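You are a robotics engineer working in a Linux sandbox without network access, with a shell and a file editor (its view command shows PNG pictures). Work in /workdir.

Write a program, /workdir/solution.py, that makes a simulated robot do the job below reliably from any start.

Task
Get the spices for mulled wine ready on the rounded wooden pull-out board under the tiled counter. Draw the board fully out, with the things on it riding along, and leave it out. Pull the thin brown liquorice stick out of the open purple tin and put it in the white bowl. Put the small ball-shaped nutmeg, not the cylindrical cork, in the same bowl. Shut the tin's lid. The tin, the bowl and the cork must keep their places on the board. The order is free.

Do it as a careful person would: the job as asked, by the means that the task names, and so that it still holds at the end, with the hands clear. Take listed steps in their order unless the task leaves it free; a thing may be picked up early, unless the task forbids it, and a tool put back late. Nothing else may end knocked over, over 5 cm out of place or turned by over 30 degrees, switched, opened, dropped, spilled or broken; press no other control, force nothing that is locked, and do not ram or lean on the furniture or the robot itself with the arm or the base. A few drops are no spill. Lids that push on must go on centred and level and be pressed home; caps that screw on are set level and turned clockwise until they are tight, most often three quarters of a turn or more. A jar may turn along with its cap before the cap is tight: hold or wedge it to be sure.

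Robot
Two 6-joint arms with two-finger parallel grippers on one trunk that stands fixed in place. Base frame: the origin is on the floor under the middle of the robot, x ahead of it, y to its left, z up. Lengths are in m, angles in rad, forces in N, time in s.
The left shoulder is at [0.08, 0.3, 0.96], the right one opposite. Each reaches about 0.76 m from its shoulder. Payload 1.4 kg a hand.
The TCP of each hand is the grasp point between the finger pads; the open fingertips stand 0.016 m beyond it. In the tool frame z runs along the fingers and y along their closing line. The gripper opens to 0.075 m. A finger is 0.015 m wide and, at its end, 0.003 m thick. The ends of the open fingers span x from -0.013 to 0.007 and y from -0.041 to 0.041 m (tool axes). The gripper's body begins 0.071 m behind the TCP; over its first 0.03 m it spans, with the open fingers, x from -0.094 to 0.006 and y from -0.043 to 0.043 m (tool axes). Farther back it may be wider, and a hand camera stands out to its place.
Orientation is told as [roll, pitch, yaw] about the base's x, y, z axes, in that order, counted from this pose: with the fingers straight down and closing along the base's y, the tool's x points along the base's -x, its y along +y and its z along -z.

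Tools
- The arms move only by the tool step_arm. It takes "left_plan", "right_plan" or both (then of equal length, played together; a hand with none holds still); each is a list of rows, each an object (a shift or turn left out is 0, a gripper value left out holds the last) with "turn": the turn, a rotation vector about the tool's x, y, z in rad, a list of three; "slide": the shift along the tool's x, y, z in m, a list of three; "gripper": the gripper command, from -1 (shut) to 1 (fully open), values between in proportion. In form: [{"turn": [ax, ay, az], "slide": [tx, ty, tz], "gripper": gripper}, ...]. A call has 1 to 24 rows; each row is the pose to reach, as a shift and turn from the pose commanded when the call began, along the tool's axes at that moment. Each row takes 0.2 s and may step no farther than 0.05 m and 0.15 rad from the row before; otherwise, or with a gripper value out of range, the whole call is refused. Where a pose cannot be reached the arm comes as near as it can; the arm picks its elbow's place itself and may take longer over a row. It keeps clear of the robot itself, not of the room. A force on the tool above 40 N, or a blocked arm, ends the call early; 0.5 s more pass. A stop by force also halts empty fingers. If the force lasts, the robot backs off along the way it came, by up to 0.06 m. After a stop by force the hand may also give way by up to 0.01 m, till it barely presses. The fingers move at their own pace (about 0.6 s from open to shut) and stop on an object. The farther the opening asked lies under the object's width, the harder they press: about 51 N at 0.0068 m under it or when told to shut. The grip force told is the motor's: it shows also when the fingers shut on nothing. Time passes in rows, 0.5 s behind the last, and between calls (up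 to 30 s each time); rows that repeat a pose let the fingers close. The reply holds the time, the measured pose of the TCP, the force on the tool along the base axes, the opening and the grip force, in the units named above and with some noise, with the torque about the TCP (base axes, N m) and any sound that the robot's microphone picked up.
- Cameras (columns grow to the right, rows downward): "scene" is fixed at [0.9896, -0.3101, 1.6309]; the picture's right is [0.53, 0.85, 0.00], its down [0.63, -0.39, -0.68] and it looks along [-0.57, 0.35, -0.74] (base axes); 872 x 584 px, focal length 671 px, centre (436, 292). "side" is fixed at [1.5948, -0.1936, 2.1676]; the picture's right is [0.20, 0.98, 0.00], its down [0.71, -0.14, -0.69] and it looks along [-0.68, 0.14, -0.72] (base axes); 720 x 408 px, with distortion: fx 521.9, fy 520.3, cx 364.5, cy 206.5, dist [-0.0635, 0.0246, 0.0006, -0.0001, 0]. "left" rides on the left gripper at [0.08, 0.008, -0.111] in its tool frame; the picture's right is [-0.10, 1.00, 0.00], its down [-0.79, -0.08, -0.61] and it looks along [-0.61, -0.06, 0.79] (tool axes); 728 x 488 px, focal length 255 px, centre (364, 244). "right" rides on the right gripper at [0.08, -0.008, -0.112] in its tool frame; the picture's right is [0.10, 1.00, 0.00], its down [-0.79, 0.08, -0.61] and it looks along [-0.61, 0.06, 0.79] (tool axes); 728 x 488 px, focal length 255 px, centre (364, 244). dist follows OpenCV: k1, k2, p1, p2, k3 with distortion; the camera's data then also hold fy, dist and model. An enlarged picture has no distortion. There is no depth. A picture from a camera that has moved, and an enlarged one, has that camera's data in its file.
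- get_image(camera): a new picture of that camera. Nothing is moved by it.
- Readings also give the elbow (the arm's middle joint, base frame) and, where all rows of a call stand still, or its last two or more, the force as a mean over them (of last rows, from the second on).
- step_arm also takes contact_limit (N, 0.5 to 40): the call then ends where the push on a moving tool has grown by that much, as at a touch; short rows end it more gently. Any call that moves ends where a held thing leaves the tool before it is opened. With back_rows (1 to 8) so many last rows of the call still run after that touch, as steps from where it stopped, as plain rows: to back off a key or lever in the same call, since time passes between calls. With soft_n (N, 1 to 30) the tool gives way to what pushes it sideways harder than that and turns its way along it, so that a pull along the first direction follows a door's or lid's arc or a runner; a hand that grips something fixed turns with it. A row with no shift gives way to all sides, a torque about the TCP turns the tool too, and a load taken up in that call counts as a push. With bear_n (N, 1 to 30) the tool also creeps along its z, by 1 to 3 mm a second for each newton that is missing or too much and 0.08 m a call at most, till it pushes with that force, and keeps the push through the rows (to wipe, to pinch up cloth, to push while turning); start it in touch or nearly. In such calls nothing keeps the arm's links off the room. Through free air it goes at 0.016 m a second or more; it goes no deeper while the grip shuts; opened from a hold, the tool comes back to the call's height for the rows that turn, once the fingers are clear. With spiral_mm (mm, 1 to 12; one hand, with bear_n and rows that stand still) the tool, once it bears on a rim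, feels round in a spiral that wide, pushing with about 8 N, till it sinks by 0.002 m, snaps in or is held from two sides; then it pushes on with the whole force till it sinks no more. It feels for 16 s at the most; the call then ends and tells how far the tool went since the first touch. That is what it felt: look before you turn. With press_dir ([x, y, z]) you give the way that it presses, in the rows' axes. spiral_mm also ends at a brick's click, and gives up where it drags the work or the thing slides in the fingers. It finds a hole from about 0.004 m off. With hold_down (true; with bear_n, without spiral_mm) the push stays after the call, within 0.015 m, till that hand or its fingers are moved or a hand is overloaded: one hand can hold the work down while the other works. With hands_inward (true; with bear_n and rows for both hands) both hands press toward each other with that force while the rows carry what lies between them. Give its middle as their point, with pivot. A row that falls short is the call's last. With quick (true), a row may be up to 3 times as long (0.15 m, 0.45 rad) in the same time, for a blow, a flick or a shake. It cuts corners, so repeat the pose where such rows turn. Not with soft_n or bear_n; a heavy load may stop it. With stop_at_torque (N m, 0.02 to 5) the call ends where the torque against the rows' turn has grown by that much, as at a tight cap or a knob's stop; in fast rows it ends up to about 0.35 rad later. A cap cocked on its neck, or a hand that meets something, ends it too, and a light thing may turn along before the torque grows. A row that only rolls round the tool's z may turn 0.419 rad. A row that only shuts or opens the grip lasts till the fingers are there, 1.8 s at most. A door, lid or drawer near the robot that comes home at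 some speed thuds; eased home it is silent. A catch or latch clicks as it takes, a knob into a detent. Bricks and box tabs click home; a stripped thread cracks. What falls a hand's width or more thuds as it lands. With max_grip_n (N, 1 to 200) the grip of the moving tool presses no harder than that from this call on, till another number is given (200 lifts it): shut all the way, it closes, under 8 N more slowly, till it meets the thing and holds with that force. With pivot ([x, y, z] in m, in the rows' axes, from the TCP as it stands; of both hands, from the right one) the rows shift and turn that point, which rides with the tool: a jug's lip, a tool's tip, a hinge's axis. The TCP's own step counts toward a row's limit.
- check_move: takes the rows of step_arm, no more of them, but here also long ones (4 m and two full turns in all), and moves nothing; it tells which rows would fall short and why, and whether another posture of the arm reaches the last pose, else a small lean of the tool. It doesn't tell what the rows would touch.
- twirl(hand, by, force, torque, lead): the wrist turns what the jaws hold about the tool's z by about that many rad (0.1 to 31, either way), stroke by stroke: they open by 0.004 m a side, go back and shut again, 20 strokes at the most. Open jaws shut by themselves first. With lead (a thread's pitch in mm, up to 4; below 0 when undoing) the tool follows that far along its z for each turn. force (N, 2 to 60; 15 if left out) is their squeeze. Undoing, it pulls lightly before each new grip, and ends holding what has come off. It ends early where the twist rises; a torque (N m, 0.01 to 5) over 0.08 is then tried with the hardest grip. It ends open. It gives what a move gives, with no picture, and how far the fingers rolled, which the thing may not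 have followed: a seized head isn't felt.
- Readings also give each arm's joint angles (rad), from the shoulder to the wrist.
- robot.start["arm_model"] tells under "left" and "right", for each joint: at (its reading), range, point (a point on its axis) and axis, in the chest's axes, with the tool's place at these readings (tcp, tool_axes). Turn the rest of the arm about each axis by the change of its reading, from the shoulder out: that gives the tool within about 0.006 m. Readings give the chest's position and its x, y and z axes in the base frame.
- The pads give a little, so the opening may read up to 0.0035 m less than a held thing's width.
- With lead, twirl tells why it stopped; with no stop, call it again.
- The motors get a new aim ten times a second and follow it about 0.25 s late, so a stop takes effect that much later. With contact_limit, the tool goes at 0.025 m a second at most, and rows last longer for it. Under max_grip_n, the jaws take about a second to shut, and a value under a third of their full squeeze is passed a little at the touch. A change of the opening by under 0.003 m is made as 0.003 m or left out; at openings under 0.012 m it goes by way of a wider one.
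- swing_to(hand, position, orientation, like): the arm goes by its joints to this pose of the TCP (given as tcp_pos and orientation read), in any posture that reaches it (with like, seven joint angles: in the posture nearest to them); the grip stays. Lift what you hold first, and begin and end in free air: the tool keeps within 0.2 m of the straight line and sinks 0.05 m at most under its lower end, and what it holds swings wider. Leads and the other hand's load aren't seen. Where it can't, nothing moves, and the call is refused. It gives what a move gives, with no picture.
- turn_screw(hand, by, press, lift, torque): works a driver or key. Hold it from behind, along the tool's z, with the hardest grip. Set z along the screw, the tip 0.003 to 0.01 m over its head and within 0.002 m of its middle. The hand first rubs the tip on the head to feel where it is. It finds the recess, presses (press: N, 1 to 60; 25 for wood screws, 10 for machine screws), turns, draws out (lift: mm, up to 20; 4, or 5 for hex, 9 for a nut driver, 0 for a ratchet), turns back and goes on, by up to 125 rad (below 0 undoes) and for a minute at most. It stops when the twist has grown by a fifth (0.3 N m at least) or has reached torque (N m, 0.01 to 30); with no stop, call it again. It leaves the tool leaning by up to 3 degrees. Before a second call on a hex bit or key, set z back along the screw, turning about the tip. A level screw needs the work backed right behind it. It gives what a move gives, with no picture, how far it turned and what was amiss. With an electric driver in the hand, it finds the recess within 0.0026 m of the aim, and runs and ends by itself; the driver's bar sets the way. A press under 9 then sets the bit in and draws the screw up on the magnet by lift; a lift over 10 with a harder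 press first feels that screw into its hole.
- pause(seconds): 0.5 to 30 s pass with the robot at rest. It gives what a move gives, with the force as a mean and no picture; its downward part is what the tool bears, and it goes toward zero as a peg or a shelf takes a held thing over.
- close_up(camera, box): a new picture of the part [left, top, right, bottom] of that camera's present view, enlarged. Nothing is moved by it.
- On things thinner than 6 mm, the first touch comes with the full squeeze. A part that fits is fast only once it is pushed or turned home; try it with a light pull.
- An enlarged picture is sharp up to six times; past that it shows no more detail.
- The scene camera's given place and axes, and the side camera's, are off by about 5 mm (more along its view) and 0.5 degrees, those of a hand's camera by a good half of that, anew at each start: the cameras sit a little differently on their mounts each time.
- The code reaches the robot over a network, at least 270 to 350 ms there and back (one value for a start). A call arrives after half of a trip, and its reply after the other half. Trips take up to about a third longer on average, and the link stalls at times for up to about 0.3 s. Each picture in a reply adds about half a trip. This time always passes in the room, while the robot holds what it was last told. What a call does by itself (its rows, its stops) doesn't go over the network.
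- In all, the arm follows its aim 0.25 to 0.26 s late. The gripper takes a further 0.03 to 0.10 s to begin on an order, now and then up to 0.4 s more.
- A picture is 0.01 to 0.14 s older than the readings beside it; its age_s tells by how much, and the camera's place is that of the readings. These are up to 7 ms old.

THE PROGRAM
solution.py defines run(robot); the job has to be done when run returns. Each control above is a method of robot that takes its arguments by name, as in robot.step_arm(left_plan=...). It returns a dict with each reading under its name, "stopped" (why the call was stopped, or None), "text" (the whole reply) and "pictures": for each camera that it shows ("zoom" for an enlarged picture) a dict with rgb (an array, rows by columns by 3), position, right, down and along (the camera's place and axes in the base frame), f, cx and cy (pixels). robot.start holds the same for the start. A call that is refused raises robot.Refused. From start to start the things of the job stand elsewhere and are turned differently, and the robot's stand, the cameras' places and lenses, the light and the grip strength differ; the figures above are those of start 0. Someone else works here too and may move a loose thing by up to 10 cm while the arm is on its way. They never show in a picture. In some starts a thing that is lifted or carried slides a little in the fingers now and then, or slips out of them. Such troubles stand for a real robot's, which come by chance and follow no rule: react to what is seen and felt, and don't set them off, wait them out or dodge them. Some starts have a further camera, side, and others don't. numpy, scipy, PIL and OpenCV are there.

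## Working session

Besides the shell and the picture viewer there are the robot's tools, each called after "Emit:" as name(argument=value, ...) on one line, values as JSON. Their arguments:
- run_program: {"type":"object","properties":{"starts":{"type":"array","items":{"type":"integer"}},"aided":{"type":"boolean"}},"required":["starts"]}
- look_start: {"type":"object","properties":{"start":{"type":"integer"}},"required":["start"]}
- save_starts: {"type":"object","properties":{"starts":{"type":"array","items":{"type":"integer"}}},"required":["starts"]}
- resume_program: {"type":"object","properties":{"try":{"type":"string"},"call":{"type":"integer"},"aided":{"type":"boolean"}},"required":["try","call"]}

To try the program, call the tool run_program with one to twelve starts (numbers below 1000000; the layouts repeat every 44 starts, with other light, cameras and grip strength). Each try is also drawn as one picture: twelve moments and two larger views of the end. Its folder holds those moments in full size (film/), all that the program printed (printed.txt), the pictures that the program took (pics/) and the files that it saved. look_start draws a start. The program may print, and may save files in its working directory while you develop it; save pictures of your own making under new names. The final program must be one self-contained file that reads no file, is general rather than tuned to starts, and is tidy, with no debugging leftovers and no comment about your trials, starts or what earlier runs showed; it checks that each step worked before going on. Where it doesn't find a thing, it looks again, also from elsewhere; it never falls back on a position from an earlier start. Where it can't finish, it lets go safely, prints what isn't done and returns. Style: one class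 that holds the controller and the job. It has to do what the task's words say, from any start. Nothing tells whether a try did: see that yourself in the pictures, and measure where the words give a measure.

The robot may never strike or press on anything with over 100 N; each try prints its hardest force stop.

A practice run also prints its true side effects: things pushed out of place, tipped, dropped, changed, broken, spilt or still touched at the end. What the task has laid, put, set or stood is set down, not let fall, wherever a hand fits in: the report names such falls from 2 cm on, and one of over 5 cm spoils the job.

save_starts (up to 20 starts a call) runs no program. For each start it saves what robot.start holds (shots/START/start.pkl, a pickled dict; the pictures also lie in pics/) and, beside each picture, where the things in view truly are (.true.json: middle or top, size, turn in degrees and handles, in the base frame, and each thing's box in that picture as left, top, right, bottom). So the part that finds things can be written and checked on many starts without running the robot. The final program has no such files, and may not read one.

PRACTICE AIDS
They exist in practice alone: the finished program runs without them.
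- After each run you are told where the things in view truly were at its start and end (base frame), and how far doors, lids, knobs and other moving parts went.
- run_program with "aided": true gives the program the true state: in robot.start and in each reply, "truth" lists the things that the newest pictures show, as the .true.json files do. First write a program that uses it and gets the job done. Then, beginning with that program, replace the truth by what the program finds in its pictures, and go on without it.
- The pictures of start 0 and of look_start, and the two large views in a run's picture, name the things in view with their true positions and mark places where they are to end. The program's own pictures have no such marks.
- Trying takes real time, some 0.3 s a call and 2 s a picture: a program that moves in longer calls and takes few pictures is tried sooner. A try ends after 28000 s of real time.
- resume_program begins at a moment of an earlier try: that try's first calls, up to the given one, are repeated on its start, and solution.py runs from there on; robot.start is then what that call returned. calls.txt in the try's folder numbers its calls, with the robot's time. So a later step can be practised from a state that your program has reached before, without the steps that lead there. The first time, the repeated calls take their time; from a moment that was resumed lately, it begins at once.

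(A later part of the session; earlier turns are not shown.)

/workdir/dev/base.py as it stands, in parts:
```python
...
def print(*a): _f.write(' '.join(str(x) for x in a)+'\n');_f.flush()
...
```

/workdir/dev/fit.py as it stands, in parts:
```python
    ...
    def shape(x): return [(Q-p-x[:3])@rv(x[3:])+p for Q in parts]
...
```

```bash
cd /workdir; cat dev/fit.py; cat dev/k2.py; cat dev/k3b.py; cat solution.py; nproc; free -g
```

```text
import numpy as np,cv2
from scipy.spatial.transform import Rotation as Rot
from scipy.ndimage import map_coordinates
def rv(v): return Rot.from_rotvec(v).as_matrix()
def project(c,P):
    d=np.asarray(P)-c['position'];z=np.maximum(d@c['along'],1e-3)
    return np.stack([c['cx']+c['f']*(d@c['right'])/z,c['cy']+c['f']*(d@c['down'])/z],-1)-.5*c.get('half',0)
def magenta(rgb):
    f=np.log(cv2.GaussianBlur(rgb.astype(np.float32),(0,0),.8)+12)
    a,b=f[...,0]-f[...,1],f[...,2]-f[...,1]
    return np.clip(np.minimum(a+b,2*a+.1),-.1,.6)
PAR=dict(hu=.055,hv=.07,h=.064,r=.006,lu0=.0,lu1=.112,lv=.071,t0=-.002,t1=.005)
def tin_parts(ang,P=PAR):
    def ring(u0,u1,hv,r):
        return [(cu+r*np.cos(a),cv+r*np.sin(a)) for k,(cu,cv) in enumerate([(u1-r,hv-r),(u0+r,hv-r),(u0+r,r-hv),(u1-r,r-hv)]) for a in (k+np.array([0,.5,1]))*np.pi/2]
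    box=np.array([(u,v,z) for u,v in ring(-P['hu'],P['hu'],P['hv'],P['r']) for z in (0,P['h'])])
    l=np.array([(u,v,z) for u,v in ring(P['lu0'],P['lu1'],P['lv'],P['r']) for z in (P['t0'],P['t1'])])
    c,s=np.cos(ang),np.sin(ang)
    lid=np.stack([.056-l[:,0]*c+l[:,2]*s,l[:,1],.066+l[:,0]*s+l[:,2]*c],1)
    return [box,lid]
def outline(c,parts,gap):
    """samples of the silhouette: (part, i, j, t)"""
    px=[project(c,p).astype(np.float32) for p in parts];hulls=[cv2.convexHull(p,returnPoints=False)[:,0] for p in px];out=[];off=np.cumsum([0]+[len(p) for p in parts])
    for k,h in enumerate(hulls):
        for i,j in zip(h,np.roll(h,-1)):
            L=np.linalg.norm(px[k][j]-px[k][i]);n=min(int(L/gap+.5),80)
            for t in (np.arange(n)+.5)/max(n,1):
                q=project(c,parts[k][i]*(1-t)+parts[k][j]*t)
                if all(cv2.pointPolygonTest(px[m][hulls[m]],(float(q[0]),float(q[1])),True)<-2 for m in range(len(parts)) if m!=k):
                    e=(px[k][j]-px[k][i])/L;out.append((off[k]+i,off[k]+j,t,e[1],-e[0]))
    return np.array(out)
def fit(c,F,shape,x0,sig,hidden=None,radii=(24,16,10,6,4,2.5,2,2),gap=5,dbg=None):
    x=np.array(x0,float);sig=np.array(sig,float);H,W=F.shape
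    for rad in radii:
        o=outline(c,shape(x),gap);i,j,t,n=o[:,0].astype(int),o[:,1].astype(int),o[:,2:3],o[:,3:]
        def at(x):
            P=np.vstack(shape(x));return project(c,P[i]*(1-t)+P[j]*t)
        q=at(x);ok=(q>3).all(1)&(q[:,0]<W-4)&(q[:,1]<H-4)
        if hidden is not None: ok&=hidden[np.clip(q[:,1],0,H-1).astype(int),np.clip(q[:,0],0,W-1).astype(int)]==0
        w=max(2,int(rad/3));d=np.arange(-int(2*rad)-w,int(2*rad)+w+1)
        S=q[:,None]+d[None,:,None]*n[:,None];pr=map_coordinates(F,[S[...,1],S[...,0]],order=1,mode='nearest')
        cs=np.cumsum(pr,1);st=((cs[:,w-1:-w-1]-cs[:,:-2*w]+pr[:,:-2*w])-(cs[:,2*w:]-cs[:,w:-w]))/w;d=d[w:-w]
        if hidden is not None:
            st=st*(map_coordinates(hidden,[S[:,w:-w,1],S[:,w:-w,0]],order=0,mode='nearest')==0)
        g=np.maximum(st,0)**3*np.exp(-.5*(d/rad)**2);pk=g.argmax(1)
        g=g*(np.abs(d[None]-d[pk][:,None])<=w);r=(g*d).sum(1)/(g.sum(1)+1e-9);wt=np.clip(st[np.arange(len(pk)),pk]/.3,0,1)**2*ok
        J=np.stack([((at(x+np.eye(len(x))[k]*1e-4)-q)*n).sum(1)/1e-4 for k in range(len(x))],1)
        dx=np.zeros(len(x));s=rad/2
        for _ in range(6):
            e=r-J@dx;ww=wt/(1+(e/s)**2)**2/s**2/4
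            dx=np.linalg.solve((J.T*ww)@J+np.diag(sig**-2),(J.T*ww)@r-(x-x0)/sig**2)
        x+=dx
    e=r-J@dx;good=(np.abs(e)<2)&(wt>.3)
    if dbg is not None: dbg.update(q=at(x),good=good,ok=ok,e=e,wt=wt)
    return x,good.sum()/max(ok.sum(),1)
def draw(c,dbg):
    im=c['rgb'][:,:,::-1].copy()
    for q,g,o in zip(dbg['q'],dbg['good'],dbg['ok']):
        if o:cv2.circle(im,(int(round(q[0])),int(round(q[1]))),1,(0,255,0) if g else (0,0,255),-1)
    return im
def place(parts,x,y,yaw,z=.8):
    R=rv([0,0,yaw]);return [p@R.T+[x,y,z] for p in parts]
def gripper_mask(c,p,R,w):
    m=np.zeros(c['rgb'].shape[:2],np.uint8)
    blocks=[[(x,s*y,z) for z,xm,t in ((.016,-.012,.005),(-.03,-.031,.014),(-.07,-.092,.026)) for x in (xm,.009) for y in (w/2-.003,w/2+t)] for s in (1,-1)]
    blocks.append([(x,y,z) for x in(-.094,.009) for y in(-.05,.05) for z in(-.062,-.13)])
    for b in blocks: cv2.fillConvexPoly(m,cv2.convexHull(project(c,np.array(b)@R.T+p).astype(np.int32)),1)
    return cv2.dilate(m,np.ones((9,9),np.uint8))
def coarse(c,mask,shape,x0,steps,hidden=None,k=4):
    m=cv2.resize(mask.astype(np.float32),None,fx=1/k,fy=1/k,interpolation=cv2.INTER_AREA)
    see=np.ones_like(m) if hidden is None else 1-cv2.resize(hidden.astype(np.float32),m.shape[::-1],interpolation=cv2.INTER_AREA)
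    m*=see
    def score(x):
        im=np.zeros(m.shape,np.uint8)
        for P in shape(x): cv2.fillConvexPoly(im,cv2.convexHull(np.clip(project(c,P)/k*16-6,-1e5,1e5).astype(np.int32)),1,shift=4)
        i=(im*m).sum();return i/((im*see).sum()+m.sum()-i+1)-.002*(((x-x0)/np.where(steps>0,steps,1))**2).sum()
    x=np.array(x0,float);steps=np.array(steps,float);best=score(x)
    for sc in (1,.5,.25,.12):
        for _ in range(12):
            tr=[x+s*sc*d for d in np.diag(steps)[steps>0] for s in (1,-1)];v=[score(t) for t in tr]
            if max(v)<=best:break
            best=max(v);x=tr[int(np.argmax(v))]
    return x,best
def purple(rgb):
    f=cv2.GaussianBlur(rgb.astype(np.float32),(0,0),1.2);r,g,b=f[...,0],f[...,1],f[...,2]
    return np.minimum(r-g,2*(b-g)+6)/(f.max(-1)+15)>.1
def hand_fit(c,p,R,w,t,ang,x0=np.zeros(6),P=PAR,dbg=None,co=True):
    parts=place(tin_parts(ang,P),t[0],t[1],np.radians(-135))
    def shape(x): return [(Q-p-x[:3])@rv(x[3:])+p for Q in parts]
    hid=gripper_mask(c,p,R,w);x=x0
    if co:x,iou=coarse(c,purple(c['rgb']),shape,x0,np.array([.015]*3+[.06]*3),hid)
    return fit(c,magenta(c['rgb']),shape,x,[.01]*3+[.07]*3,hid,dbg=dbg,radii=(12,8,6,4,2.5,2,2) if co else (3,2))
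from kin import *
def hand(w):
    P=[]
    for z,xm,t in [(0.012,-.010,.003),(0,-.014,.005),(-.015,-.022,.007),(-.03,-.031,.011),(-.045,-.043,.015),(-.055,-.055,.018),(-.062,-.07,.02),(-.068,-.092,.021),(-.075,-.092,.021)]:
        for x in [xm,xm/2,.006]:
            tt=t if x>-.05 else .013
            for s in (1,-1): P.append([x,s*(w/2+tt),z])
    for z in (-.078,-.1):
        for x in (-.094,-.044,.006):
            for y in (-.043,.043):P.append([x,y,z])
    for z in (-.12,-.15,-.18):
        for a in np.arange(8)*np.pi/4:P.append([-.044+.032*np.cos(a),.032*np.sin(a),z])
    for x in(.065,.1):
        for y in(-.022,.022):
            for z in(-.1,-.135):P.append([x,y,z])
    return np.array(P)
def box(P,c,h): 
    d=np.abs(P-c)-h; return np.linalg.norm(np.maximum(d,0),axis=-1)+np.minimum(d.max(-1),0)
def clear(P): # P in tin frame (u,v,z above board)
    d=[box(P,[s*.054,0,.032],[.001,.07,.032]) for s in(1,-1)]+[box(P,[0,s*.069,.032],[.055,.001,.032]) for s in(1,-1)]
    a=np.radians(20);Q=P-[.056,0,.066];L=np.stack([Q[...,0]*np.sin(a)+Q[...,2]*np.cos(a),Q[...,1],Q[...,0]*np.cos(a)-Q[...,2]*np.sin(a)],-1)
    d.append(box(L,[.056,0,.002],[.058,.071,.003]))
    return np.min(d,axis=(0,-1))
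B=np.stack([U,V,Z],1)
if __name__=='__main__':
  H=hand(.028);C=[]
  for sx in (1,-1):
    for yaw in range(-40,41,10):
      for tu in range(-10,36,5):
        for tv in range(-10,51,5):
          # tu: top leans to the lid; tv: top leans to camera side
          z=-np.array([np.tan(np.radians(tu)),sx*np.tan(np.radians(tv)),1]);R=B@frame(z,[sx*0+np.sin(np.radians(yaw)),sx*np.cos(np.radians(yaw)),0]) 
          z=B@z;R=frame(z,B@[np.sin(np.radians(yaw)),sx*np.cos(np.radians(yaw)),0])
          for g in (-.02,-.01,0,.01,.02):
            P=(H@R.T)@B+[.005,g,.016]
            C.append((clear(P),sx,yaw,tu,tv,g,R))
  C.sort(key=lambda c:-c[0]);C=[c for c in C if c[0]>-0.001 and abs(c[2])<=20]
  print(len(C),C[0][:6])
  def reach(h,p,R):
    base=np.array([.06,.3 if h=='left' else -.3,.96]);w=p+R@[-.044,0,-.166]
    return np.linalg.norm((w-base)[:2])<.56
  for s in range(32):
    T=truth(s);c=np.array(T['sweet tin']['centre'])+.15*U;c[2]=.8;o=[]
    for h in('right','left'):
        lo,hi=lim(h)
        for cl,sx,yaw,tu,tv,g,R in C:
            p=c+B@[.005,g,.016]
            if not reach(h,p,R):continue
            q,e=ikn(h,p,R,it=12)
            if e<1e-3 and (q>lo+.05).all() and (q<hi-.05).all() and q[2]>.45:
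                o.append(f'{h} cl {cl*1000:.0f} sx{sx} yaw{yaw} tu{tu} tv{tv} g{g} q3 {q[2]:.2f} q6 {q[5]:.2f}');break
        else:o.append(h+' none')
    b=np.array(T['soup bowl']['centre'])+.15*U
    print(s,c[:2],*o,'bowl L/R %.2f %.2f'%(np.hypot(b[0]-.06,b[1]-.3),np.hypot(b[0]-.06,b[1]+.3)),flush=True)
import numpy as np
def bowl_clear(P,b):
    r=np.linalg.norm(P[:,:2]-b[:2],axis=1);h=P[:,2]-.8
    prof=np.interp(h,[0,.01,.03,.061],[.035,.045,.063,.075])
    d=np.where((h>-.005),np.hypot(np.maximum(r-prof,0),np.maximum(h-.061,0)),1)
    return d.min()
import sys; sys.path.insert(0,'/workdir/dev')
from base import *
def run(robot):
    j=J(robot)
    j.zoom('scene',j.c('sweet tin')+[-.02,-.02,.04],.12,'tin')
    j.pull()
    t=j.c('sweet tin');t[2]=.8;h='right'
    lo,hi=kin.lim(h)
    def view(h,p,R):
        q,e=kin.ikn(h,p,R);lo,hi=kin.lim(h)
        if e>1e-3 or (q<lo).any() or (q>hi).any() or q[2]<.6: print('skip');return
        j.travel(h,p,R,g=-.2);j.pic(h,'view')
    p,R=j.pose(h);j.travel(h,p+[0,0,.16],tilted(U,60))
    for du,dv,z,tv,yaw in [(.18,.02,.16,55,0),(.16,0,.1,35,0),(.16,0,.06,35,20),(.17,0,.06,45,-20),(.2,.06,.13,45,30),(.2,.0,.14,70,0),(.18,-.05,.12,30,-30),(.16,0,.1,35,0)]:
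        view(h,t+du*U+dv*V+z*Z,tilted(rv([0,0,np.radians(yaw)])@U,tv))
    j.travel('right',np.array([.3,-.33,.95]),tilted([-1,0,0],35))
    j.zoom('scene',j.c('sweet tin')+[-.02,-.02,.04],.12,'tin')
    j.zoom('scene',j.c('sweet tin')+.08*U+.1*V,.25,'board')
    h='left'
    for du,dv,z,tv,yaw in [(0,-.14,.14,25,0),(0,-.12,.14,45,0),(-.02,-.1,.12,35,15),(0,-.1,.12,35,-15),(0,-.06,.1,20,0),(0,-.06,.1,40,0),(0,-.03,.085,45,0),(0,-.14,.14,25,0)]:
        view(h,t+du*U+dv*V+z*Z,tilted(rv([0,0,np.radians(yaw)])@-V,tv))
2
               total        used        free      shared  buff/cache   available
Mem:               3           0           3           0           0           3
Swap:              0           0           0
```

```bash
cd /workdir; cat dev/v.py; ls runs/007_start4 runs/007_start4/pics; cat shots/0/pics/000_scene.true.json | python3 -c "import json,sys; d=json.load(sys.stdin); [print(t) for t in d['things']]"; python3 -c "
import pickle
S=pickle.load(open('shots/0/start.pkl','rb'))
import pprint
pprint.pprint(S['arm_model'],width=200,compact=True)
print({k:(v if k!='rgb' else v.shape) for k,v in S['pictures']['scene'].items()})
print({k:(v if k!='rgb' else v.shape) for k,v in S['pictures']['side'].items()})
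print(S.keys())
"
```

```text
import sys,cv2,numpy as np
# usage: v.py cols width files...
cols=int(sys.argv[1]);w=int(sys.argv[2]);ims=[]
for f in sys.argv[3:]:
    im=cv2.imread(f); h=int(w*.67); k=min(w/im.shape[1],h/im.shape[0]); im=cv2.resize(im,None,fx=k,fy=k,interpolation=cv2.INTER_AREA)
    o=np.zeros((h,w,3),np.uint8);o[:min(h,im.shape[0]),:min(w,im.shape[1])]=im[:h,:w]
    cv2.putText(o,'/'.join(f.split('/')[-3:]).replace('pics/','')[-34:],(4,14),0,.45,(0,255,255),1);ims.append(o)
while len(ims)%cols: ims.append(np.zeros_like(ims[0]))
cv2.imwrite('/workdir/dev/a.png',np.vstack([np.hstack(ims[i:i+cols]) for i in range(0,len(ims),cols)]))
runs/007_start4:
calls.txt
film
film.png
log.txt
o000.pkl
o001.pkl
o002.pkl
o003.pkl
o004.pkl
o005.pkl
o006.pkl
o007.pkl
o008.pkl
o009.pkl
o010.pkl
o011.pkl
o012.pkl
o013.pkl
o014.pkl
o015.pkl
o016.pkl
o017.pkl
pics
printed.txt
solution.py

runs/007_start4/pics:
000_left.json
000_left.png
000_right.json
000_right.png
000_scene.json
000_scene.png
000_side.json
000_side.png
001_zoom.json
001_zoom.png
021_right.json
021_right.png
023_right.json
023_right.png
026_right.json
026_right.png
028_right.json
028_right.png
031_right.json
031_right.png
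033_right.json
033_right.png
036_right.json
036_right.png
038_right.json
038_right.png
041_zoom.json
041_zoom.png
042_zoom.json
042_zoom.png
044_left.json
044_left.png
047_left.json
047_left.png
049_left.json
049_left.png
052_left.json
052_left.png
054_left.json
054_left.png
056_left.json
056_left.png
059_left.json
059_left.png
{'name': 'pull-out board', 'centre': [0.799, 0.215, 0.786], 'handles': [[0.529, -0.055, 0.786]], 'moves': 'slides', 'axis': [-0.71, -0.71, 0.0], 'now': 0.05, 'shut_open': [0.0, 0.2], 'box': [406, 281, 647, 584]}
{'name': 'liquorice root', 'centre': [0.552, 0.176, 0.809], 'size': [0.085, 0.01, 0.01], 'yaw': -45.0, 'tilt': 0, 'foot_top_z': [0.804, 0.814], 'box': [551, 325, 563, 362]}
{'name': 'soup bowl', 'centre': [0.656, -0.044, 0.83], 'size': [0.15, 0.143, 0.061], 'yaw': -140.0, 'tilt': 0, 'foot_top_z': [0.8, 0.861], 'box': [417, 400, 536, 510]}
{'name': 'nutmeg', 'centre': [0.492, 0.091, 0.809], 'size': [0.026, 0.02, 0.019], 'yaw': -161.0, 'tilt': 14, 'foot_top_z': [0.797, 0.822], 'box': [481, 336, 496, 351]}
{'name': 'sweet tin lid', 'centre': [0.501, 0.125, 0.918], 'handles': [[0.487, 0.11, 0.975]], 'moves': 'turns', 'axis': [0.71, -0.71, 0.0], 'pivot': [0.516, 0.14, 0.866], 'now': 110.0, 'shut_open': [0.0, 110.0], 'box': [496, 230, 535, 354]}
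{'name': 'sweet tin', 'centre': [0.556, 0.18, 0.832], 'size': [0.14, 0.11, 0.064], 'yaw': 135.0, 'tilt': 0, 'foot_top_z': [0.8, 0.864], 'box': [518, 285, 607, 394]}
{'left': {'at': [0.00454, 0.46426, 0.0, 1.62106, 1.05959, 1.5769, -0.00384],
          'axis': [[0.0, 0.0, -1.0], [0.0045, 1.0, 0.0], [0.0, 0.0, 0.0], [0.0045, 1.0, 0.0], [0.0045, 1.0, 0.0], [1.0, -0.0045, -0.0034], [0.0034, -0.0062, 1.0]],
          'point': [[0.06, 0.3, -0.0409], [0.08, 0.2999, 0.0], [0.08, 0.2999, 0.0], [0.1982, 0.2994, 0.2361], [0.441, 0.2983, 0.1677], [0.4803, 0.2981, 0.0936], [0.4406, 0.2985, 0.0584]],
          'range': [[-2.58309, 3.01942], [-1.53589, 2.05949], [0.0, 0.0], [0.03491, 3.05433], [-1.53589, 1.53589], [0.03491, 3.10669], [-2.05949, 2.05949]],
          'slides': [False, False, False, False, False, False, False],
          'tcp': [0.3962, 0.2997, -0.0724],
          'tool_axes': [[-1.0, 0.0084, 0.0034], [0.0084, 0.9999, 0.0062], [-0.0034, 0.0062, -1.0]]},
 'right': {'at': [-0.00384, 0.46949, 0.0, 1.62944, 1.0561, 1.56818, -0.00471],
           'axis': [[0.0, 0.0, 1.0], [0.0038, 1.0, 0.0], [0.0, 0.0, 0.0], [0.0038, 1.0, 0.0], [0.0038, 1.0, 0.0], [-0.9999, 0.0038, 0.0133], [-0.0133, 0.0026, -0.9999]],
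           'point': [[0.06, -0.3, -0.0409], [0.08, -0.3001, 0.0], [0.08, -0.3001, 0.0], [0.1994, -0.3005, 0.2354], [0.4413, -0.3014, 0.1638], [0.4798, -0.3016, 0.0893], [0.4398, -0.3014, 0.0546]],
           'range': [[-2.58309, 3.01942], [-1.53589, 2.05949], [0.0, 0.0], [0.03491, 3.05433], [-1.53589, 1.53589], [0.03491, 3.10669], [-2.05949, 2.05949]],
           'slides': [False, False, False, False, False, False, False],
           'tcp': [0.3941, -0.3011, -0.0759],
           'tool_axes': [[-0.9999, -0.0008, 0.0133], [-0.0008, 1.0, 0.0026], [-0.0133, 0.0026, -0.9999]]}}
{'position': array([ 0.9896, -0.3101,  1.6309]), 'right': array([0.5257, 0.8507, 0.    ]), 'down': array([ 0.6276, -0.3878, -0.675 ]), 'along': array([-0.5742,  0.3548, -0.7378]), 'f': 670.9, 'cx': 436.0, 'cy': 292.0, 'age_s': 0.099, 'rgb': (584, 872, 3)}
{'position': array([ 1.5948, -0.1936,  2.1676]), 'right': array([0.1961, 0.9806, 0.    ]), 'down': array([ 0.7105, -0.1421, -0.6892]), 'along': array([-0.6758,  0.1351, -0.7246]), 'f': 521.9, 'cx': 364.5, 'cy': 206.5, 'fy': 520.3, 'dist': array([-0.0635,  0.0246,  0.0006, -0.0001,  0.    ]), 'model': 'radial', 'age_s': 0.097, 'rgb': (408, 720, 3)}
dict_keys(['stopped', 'text', 'time_s', 'left_tcp_pos', 'left_orientation', 'left_force', 'left_torque', 'left_gripper_width', 'left_grasp_force', 'left_joint angles', 'left_elbow', 'right_tcp_pos', 'right_orientation', 'right_force', 'right_torque', 'right_gripper_width', 'right_grasp_force', 'right_joint angles', 'right_elbow', 'chest position', 'chest axes', 'pictures', 'arm_model'])
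```

View /workdir/start0/pics/000_scene.png

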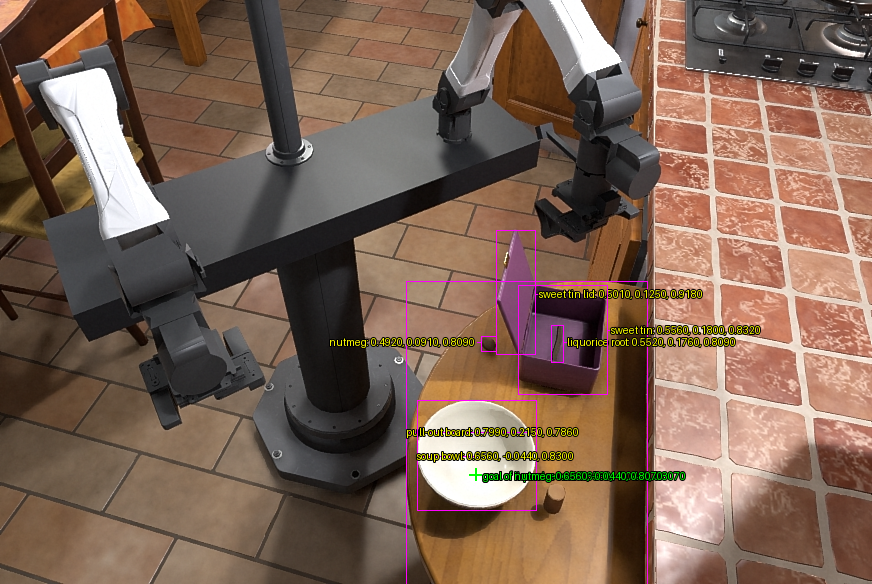

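```bash
cd /workdir; python3 dev/v.py 4 480 $(for s in $(seq 0 15); do echo shots/$s/pics/000_scene.png; done); cp dev/a.png dev/m0.png;  python3 dev/v.py 4 480 $(for s in $(seq 16 31); do echo shots/$s/pics/000_scene.png; done); cp dev/a.png dev/m1.png; python3 - <<'E'
import pickle,numpy as np
np.set_printoptions(precision=2,suppress=True)
for s in range(32):
    S=pickle.load(open(f'shots/{s}/start.pkl','rb'));P=S['pictures']
    c=P['scene'];print(s,c['position'],c['f'],c['rgb'].shape[:2],'dist' in c, (P['side']['position'],P['side']['f'],'dist' in P['side']) if 'side' in P else None, P['left']['f'],P['left']['rgb'].shape[:2],'dist' in P['left'])
E
```

```text
0 [ 0.99 -0.31  1.63] 670.9 (584, 872) False (array([ 1.59, -0.19,  2.17]), 521.9, True) 254.9 (488, 728) False
1 [ 1.12 -0.25  1.58] 708.0 (584, 872) False (array([ 0.84, -0.93,  1.67]), 521.9, True) 254.9 (488, 728) False
2 [ 1.07 -0.1   1.63] 695.7 (584, 872) False (array([ 0.95, -0.77,  1.78]), 521.9, True) 254.9 (488, 728) False
3 [ 0.64 -0.49  1.72] 802.3 (584, 872) False (array([0.29, 0.48, 1.72]), 521.9, True) 254.9 (488, 728) False
4 [ 0.83 -0.96  1.66] 802.3 (584, 872) False (array([ 1.18, -0.32,  1.45]), 463.6, True) 254.9 (488, 728) False
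5 [ 0.88 -0.42  1.65] 707.4 (584, 872) False (array([ 1.25, -0.77,  2.2 ]), 521.9, True) 254.9 (488, 728) False
6 [ 1.1  -0.55  1.91] 802.3 (584, 872) False (array([0.19, 0.76, 1.91]), 521.9, True) 254.9 (488, 728) False
7 [ 1.2  -0.19  1.56] 665.2 (584, 872) False (array([ 0.96, -0.83,  1.78]), 521.9, True) 254.9 (488, 728) False
8 [ 0.91 -0.34  1.68] 733.3 (584, 872) False (array([0.46, 0.57, 1.68]), 521.9, True) 254.9 (488, 728) False
9 [ 1.08 -0.24  1.6 ] 696.5 (584, 872) False (array([ 0.79, -0.82,  1.84]), 521.9, True) 254.9 (488, 728) False
10 [0.09 0.4  1.67] 802.3 (584, 872) False (array([ 0.88, -0.44,  1.67]), 453.0, True) 254.9 (488, 728) False
11 [ 1.32 -0.5   1.68] 802.3 (584, 872) False (array([0.11, 0.44, 1.68]), 521.9, True) 254.9 (488, 728) False
12 [ 1.   -0.16  1.7 ] 654.8 (584, 872) False (array([ 1.45, -0.32,  2.28]), 521.9, True) 254.9 (488, 728) False
13 [ 1.12 -0.45  1.42] 716.2 (584, 872) False (array([ 0.67, -1.17,  2.1 ]), 521.9, True) 254.9 (488, 728) False
14 [ 0.96 -0.44  1.59] 755.0 (584, 872) False (array([ 0.95, -1.08,  2.11]), 521.9, True) 254.9 (488, 728) False
15 [ 0.87 -0.47  1.59] 802.3 (584, 872) False (array([0.79, 0.63, 1.59]), 521.9, True) 254.9 (488, 728) False
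16 [ 1.21 -0.41  1.86] 802.3 (584, 872) False (array([ 0.61, -0.62,  1.57]), 521.9, True) 254.9 (488, 728) False
17 [ 1.25 -0.65  1.69] 802.3 (584, 872) False (array([0.12, 0.47, 1.69]), 474.1, True) 254.9 (488, 728) False
18 [0.37 0.53 1.63] 802.3 (584, 872) False (array([ 0.93, -0.55,  1.63]), 440.3, True) 254.9 (488, 728) False
19 [ 1.17 -0.43  1.93] 802.3 (584, 872) False (array([ 0.63, -0.68,  1.51]), 521.9, True) 254.9 (488, 728) False
20 [ 0.92 -0.25  1.72] 644.5 (584, 872) False (array([ 0.7 , -0.87,  1.82]), 521.9, True) 254.9 (488, 728) False
21 [ 0.97 -0.22  1.72] 705.2 (584, 872) False (array([0.13, 0.62, 2.01]), 521.9, True) 254.9 (488, 728) False
22 [0.1  0.46 1.63] 630.1 (584, 872) False (array([ 0.81, -0.43,  1.71]), 499.6, True) 254.9 (488, 728) False
23 [ 1.05 -0.38  1.61] 710.1 (584, 872) False (array([0.15, 0.83, 1.85]), 521.9, True) 254.9 (488, 728) False
24 [ 0.93 -0.49  1.55] 769.5 (584, 872) False (array([0.21, 0.18, 1.83]), 521.9, True) 254.9 (488, 728) False
25 [ 1.15 -0.23  2.02] 802.3 (584, 872) False (array([ 0.76, -0.63,  1.49]), 507.4, True) 254.9 (488, 728) False
26 [0.21 0.53 1.67] 673.9 (584, 872) False (array([ 1.01, -0.26,  1.67]), 463.4, True) 254.9 (488, 728) False
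27 [ 0.9  -0.43  1.67] 724.1 (584, 872) False (array([0.14, 0.46, 1.62]), 390.1, True) 254.9 (488, 728) False
28 [ 0.93 -0.4   1.59] 802.3 (584, 872) False (array([ 0.14, -0.02,  2.2 ]), 521.9, True) 254.9 (488, 728) False
29 [ 1.06 -0.51  1.96] 802.3 (584, 872) False (array([0.31, 0.5 , 1.69]), 401.9, True) 254.9 (488, 728) False
30 [ 1.2  -0.17  1.52] 720.4 (584, 872) False (array([ 0.94, -0.82,  1.76]), 521.9, True) 254.9 (488, 728) False
31 [ 0.96 -0.59  1.5 ] 788.7 (584, 872) False (array([0.44, 0.74, 1.5 ]), 521.9, True) 254.9 (488, 728) False
```

View /workdir/dev/m0.png

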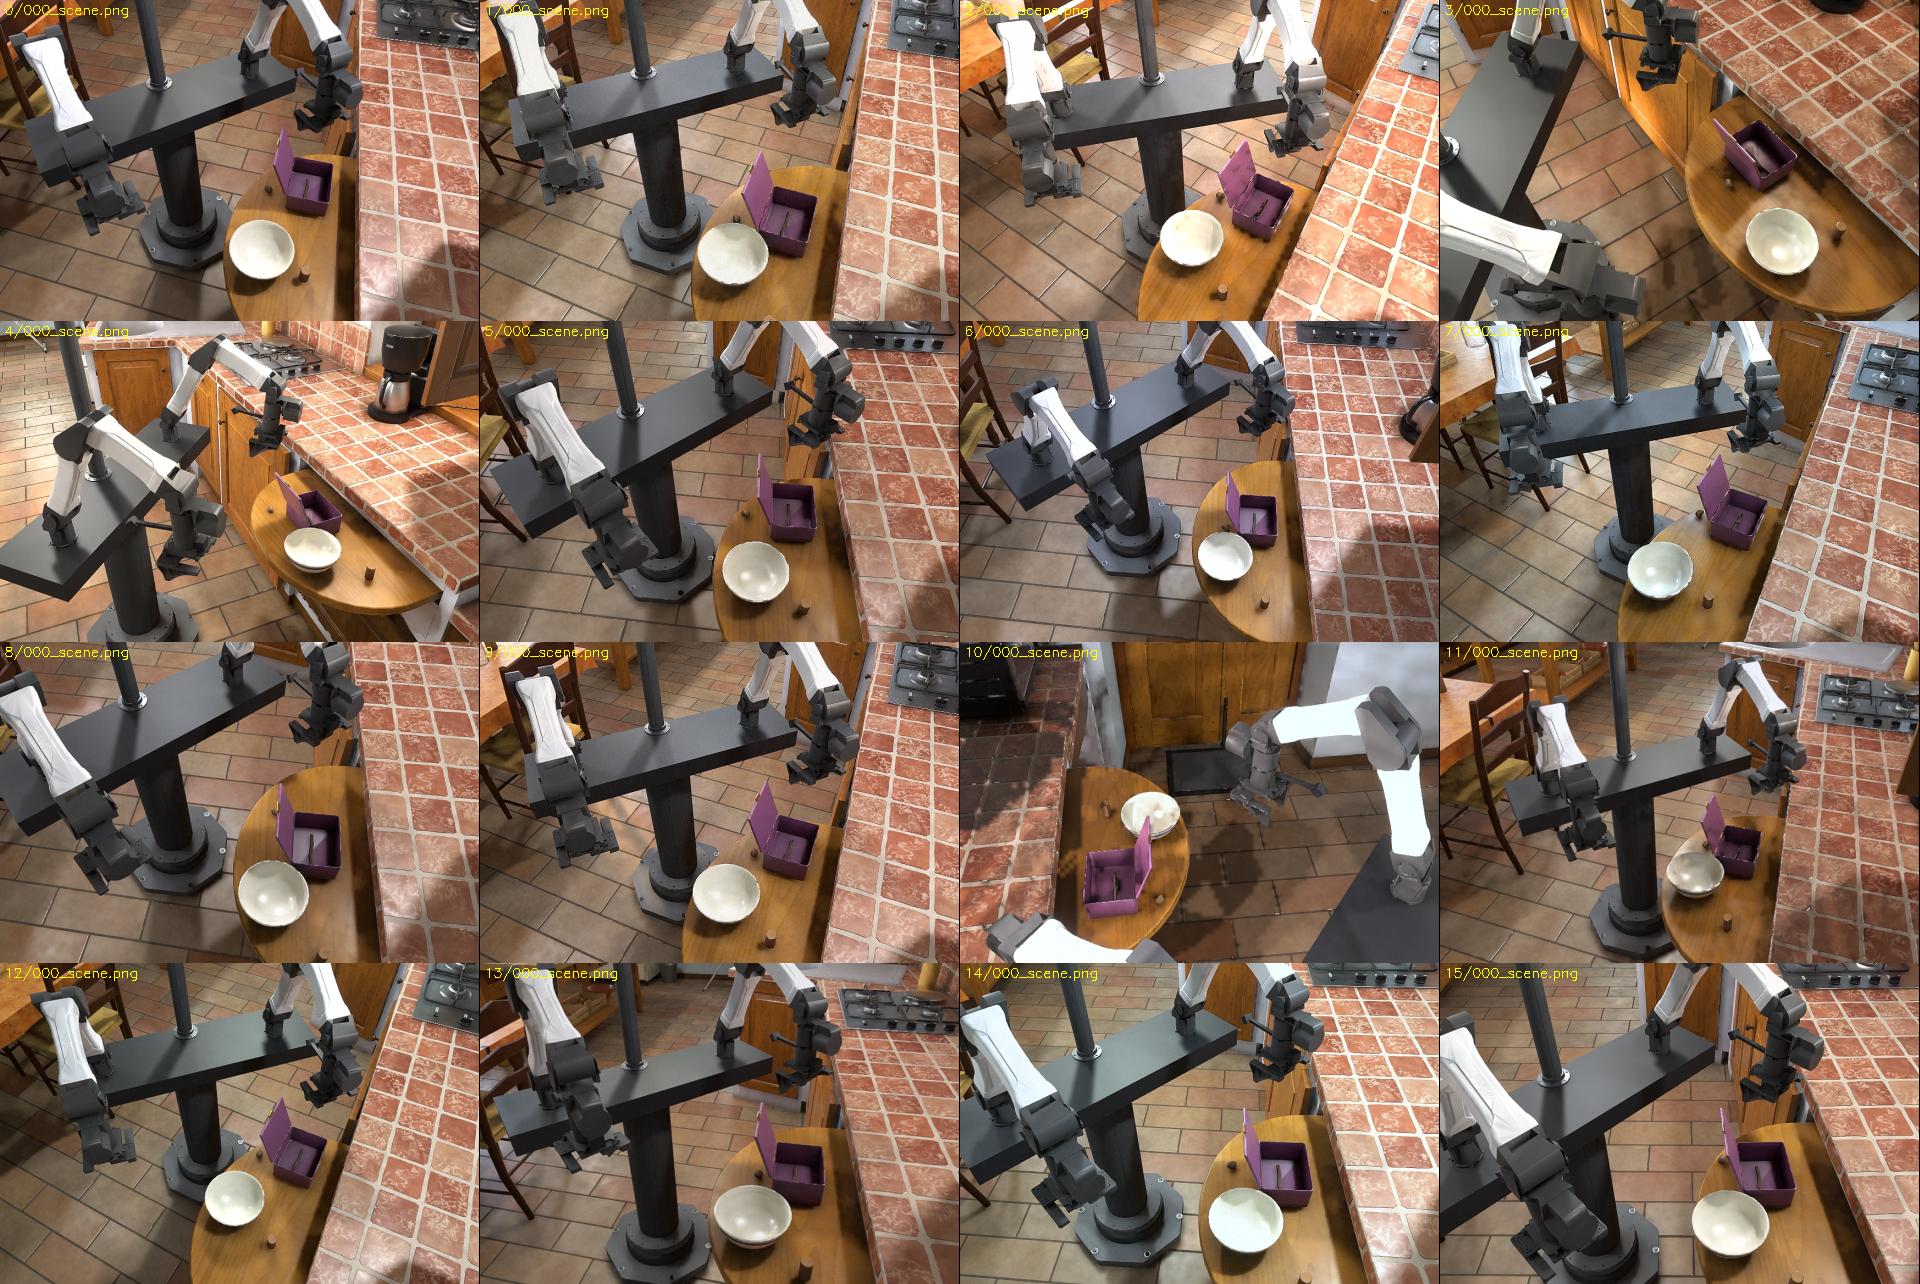

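View /workdir/dev/m1.png

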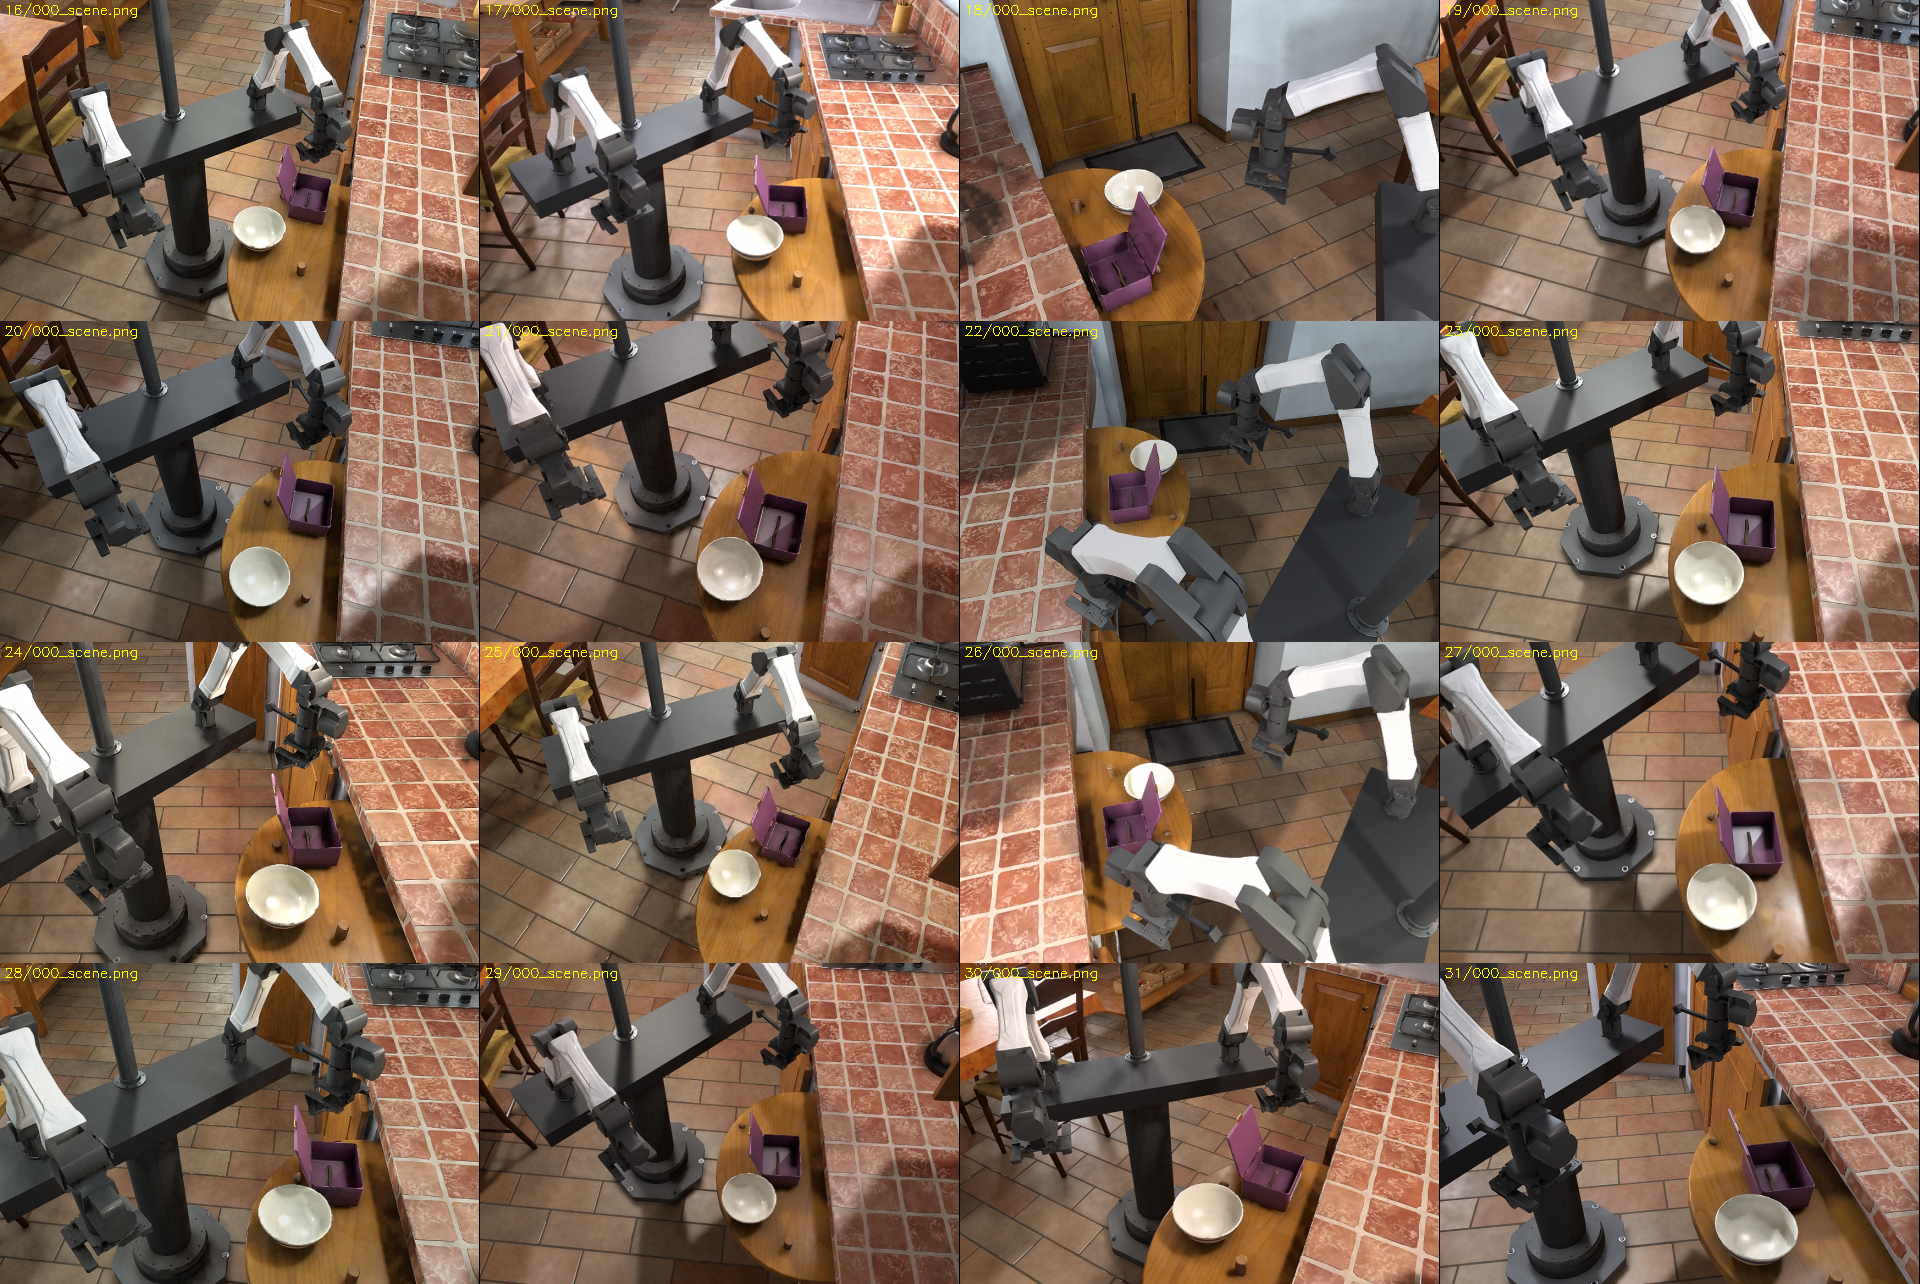

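```bash
cd /workdir; python3 dev/v.py 3 640 runs/007_start{2,4,10,24}/pics/001_zoom.png runs/007_start4/pics/04[12]_zoom.png; cp dev/a.png dev/m0.png; python3 dev/v.py 4 480 runs/007_start4/pics/0[2-6]*_{right,left}.png
```

```text
(no output)
```

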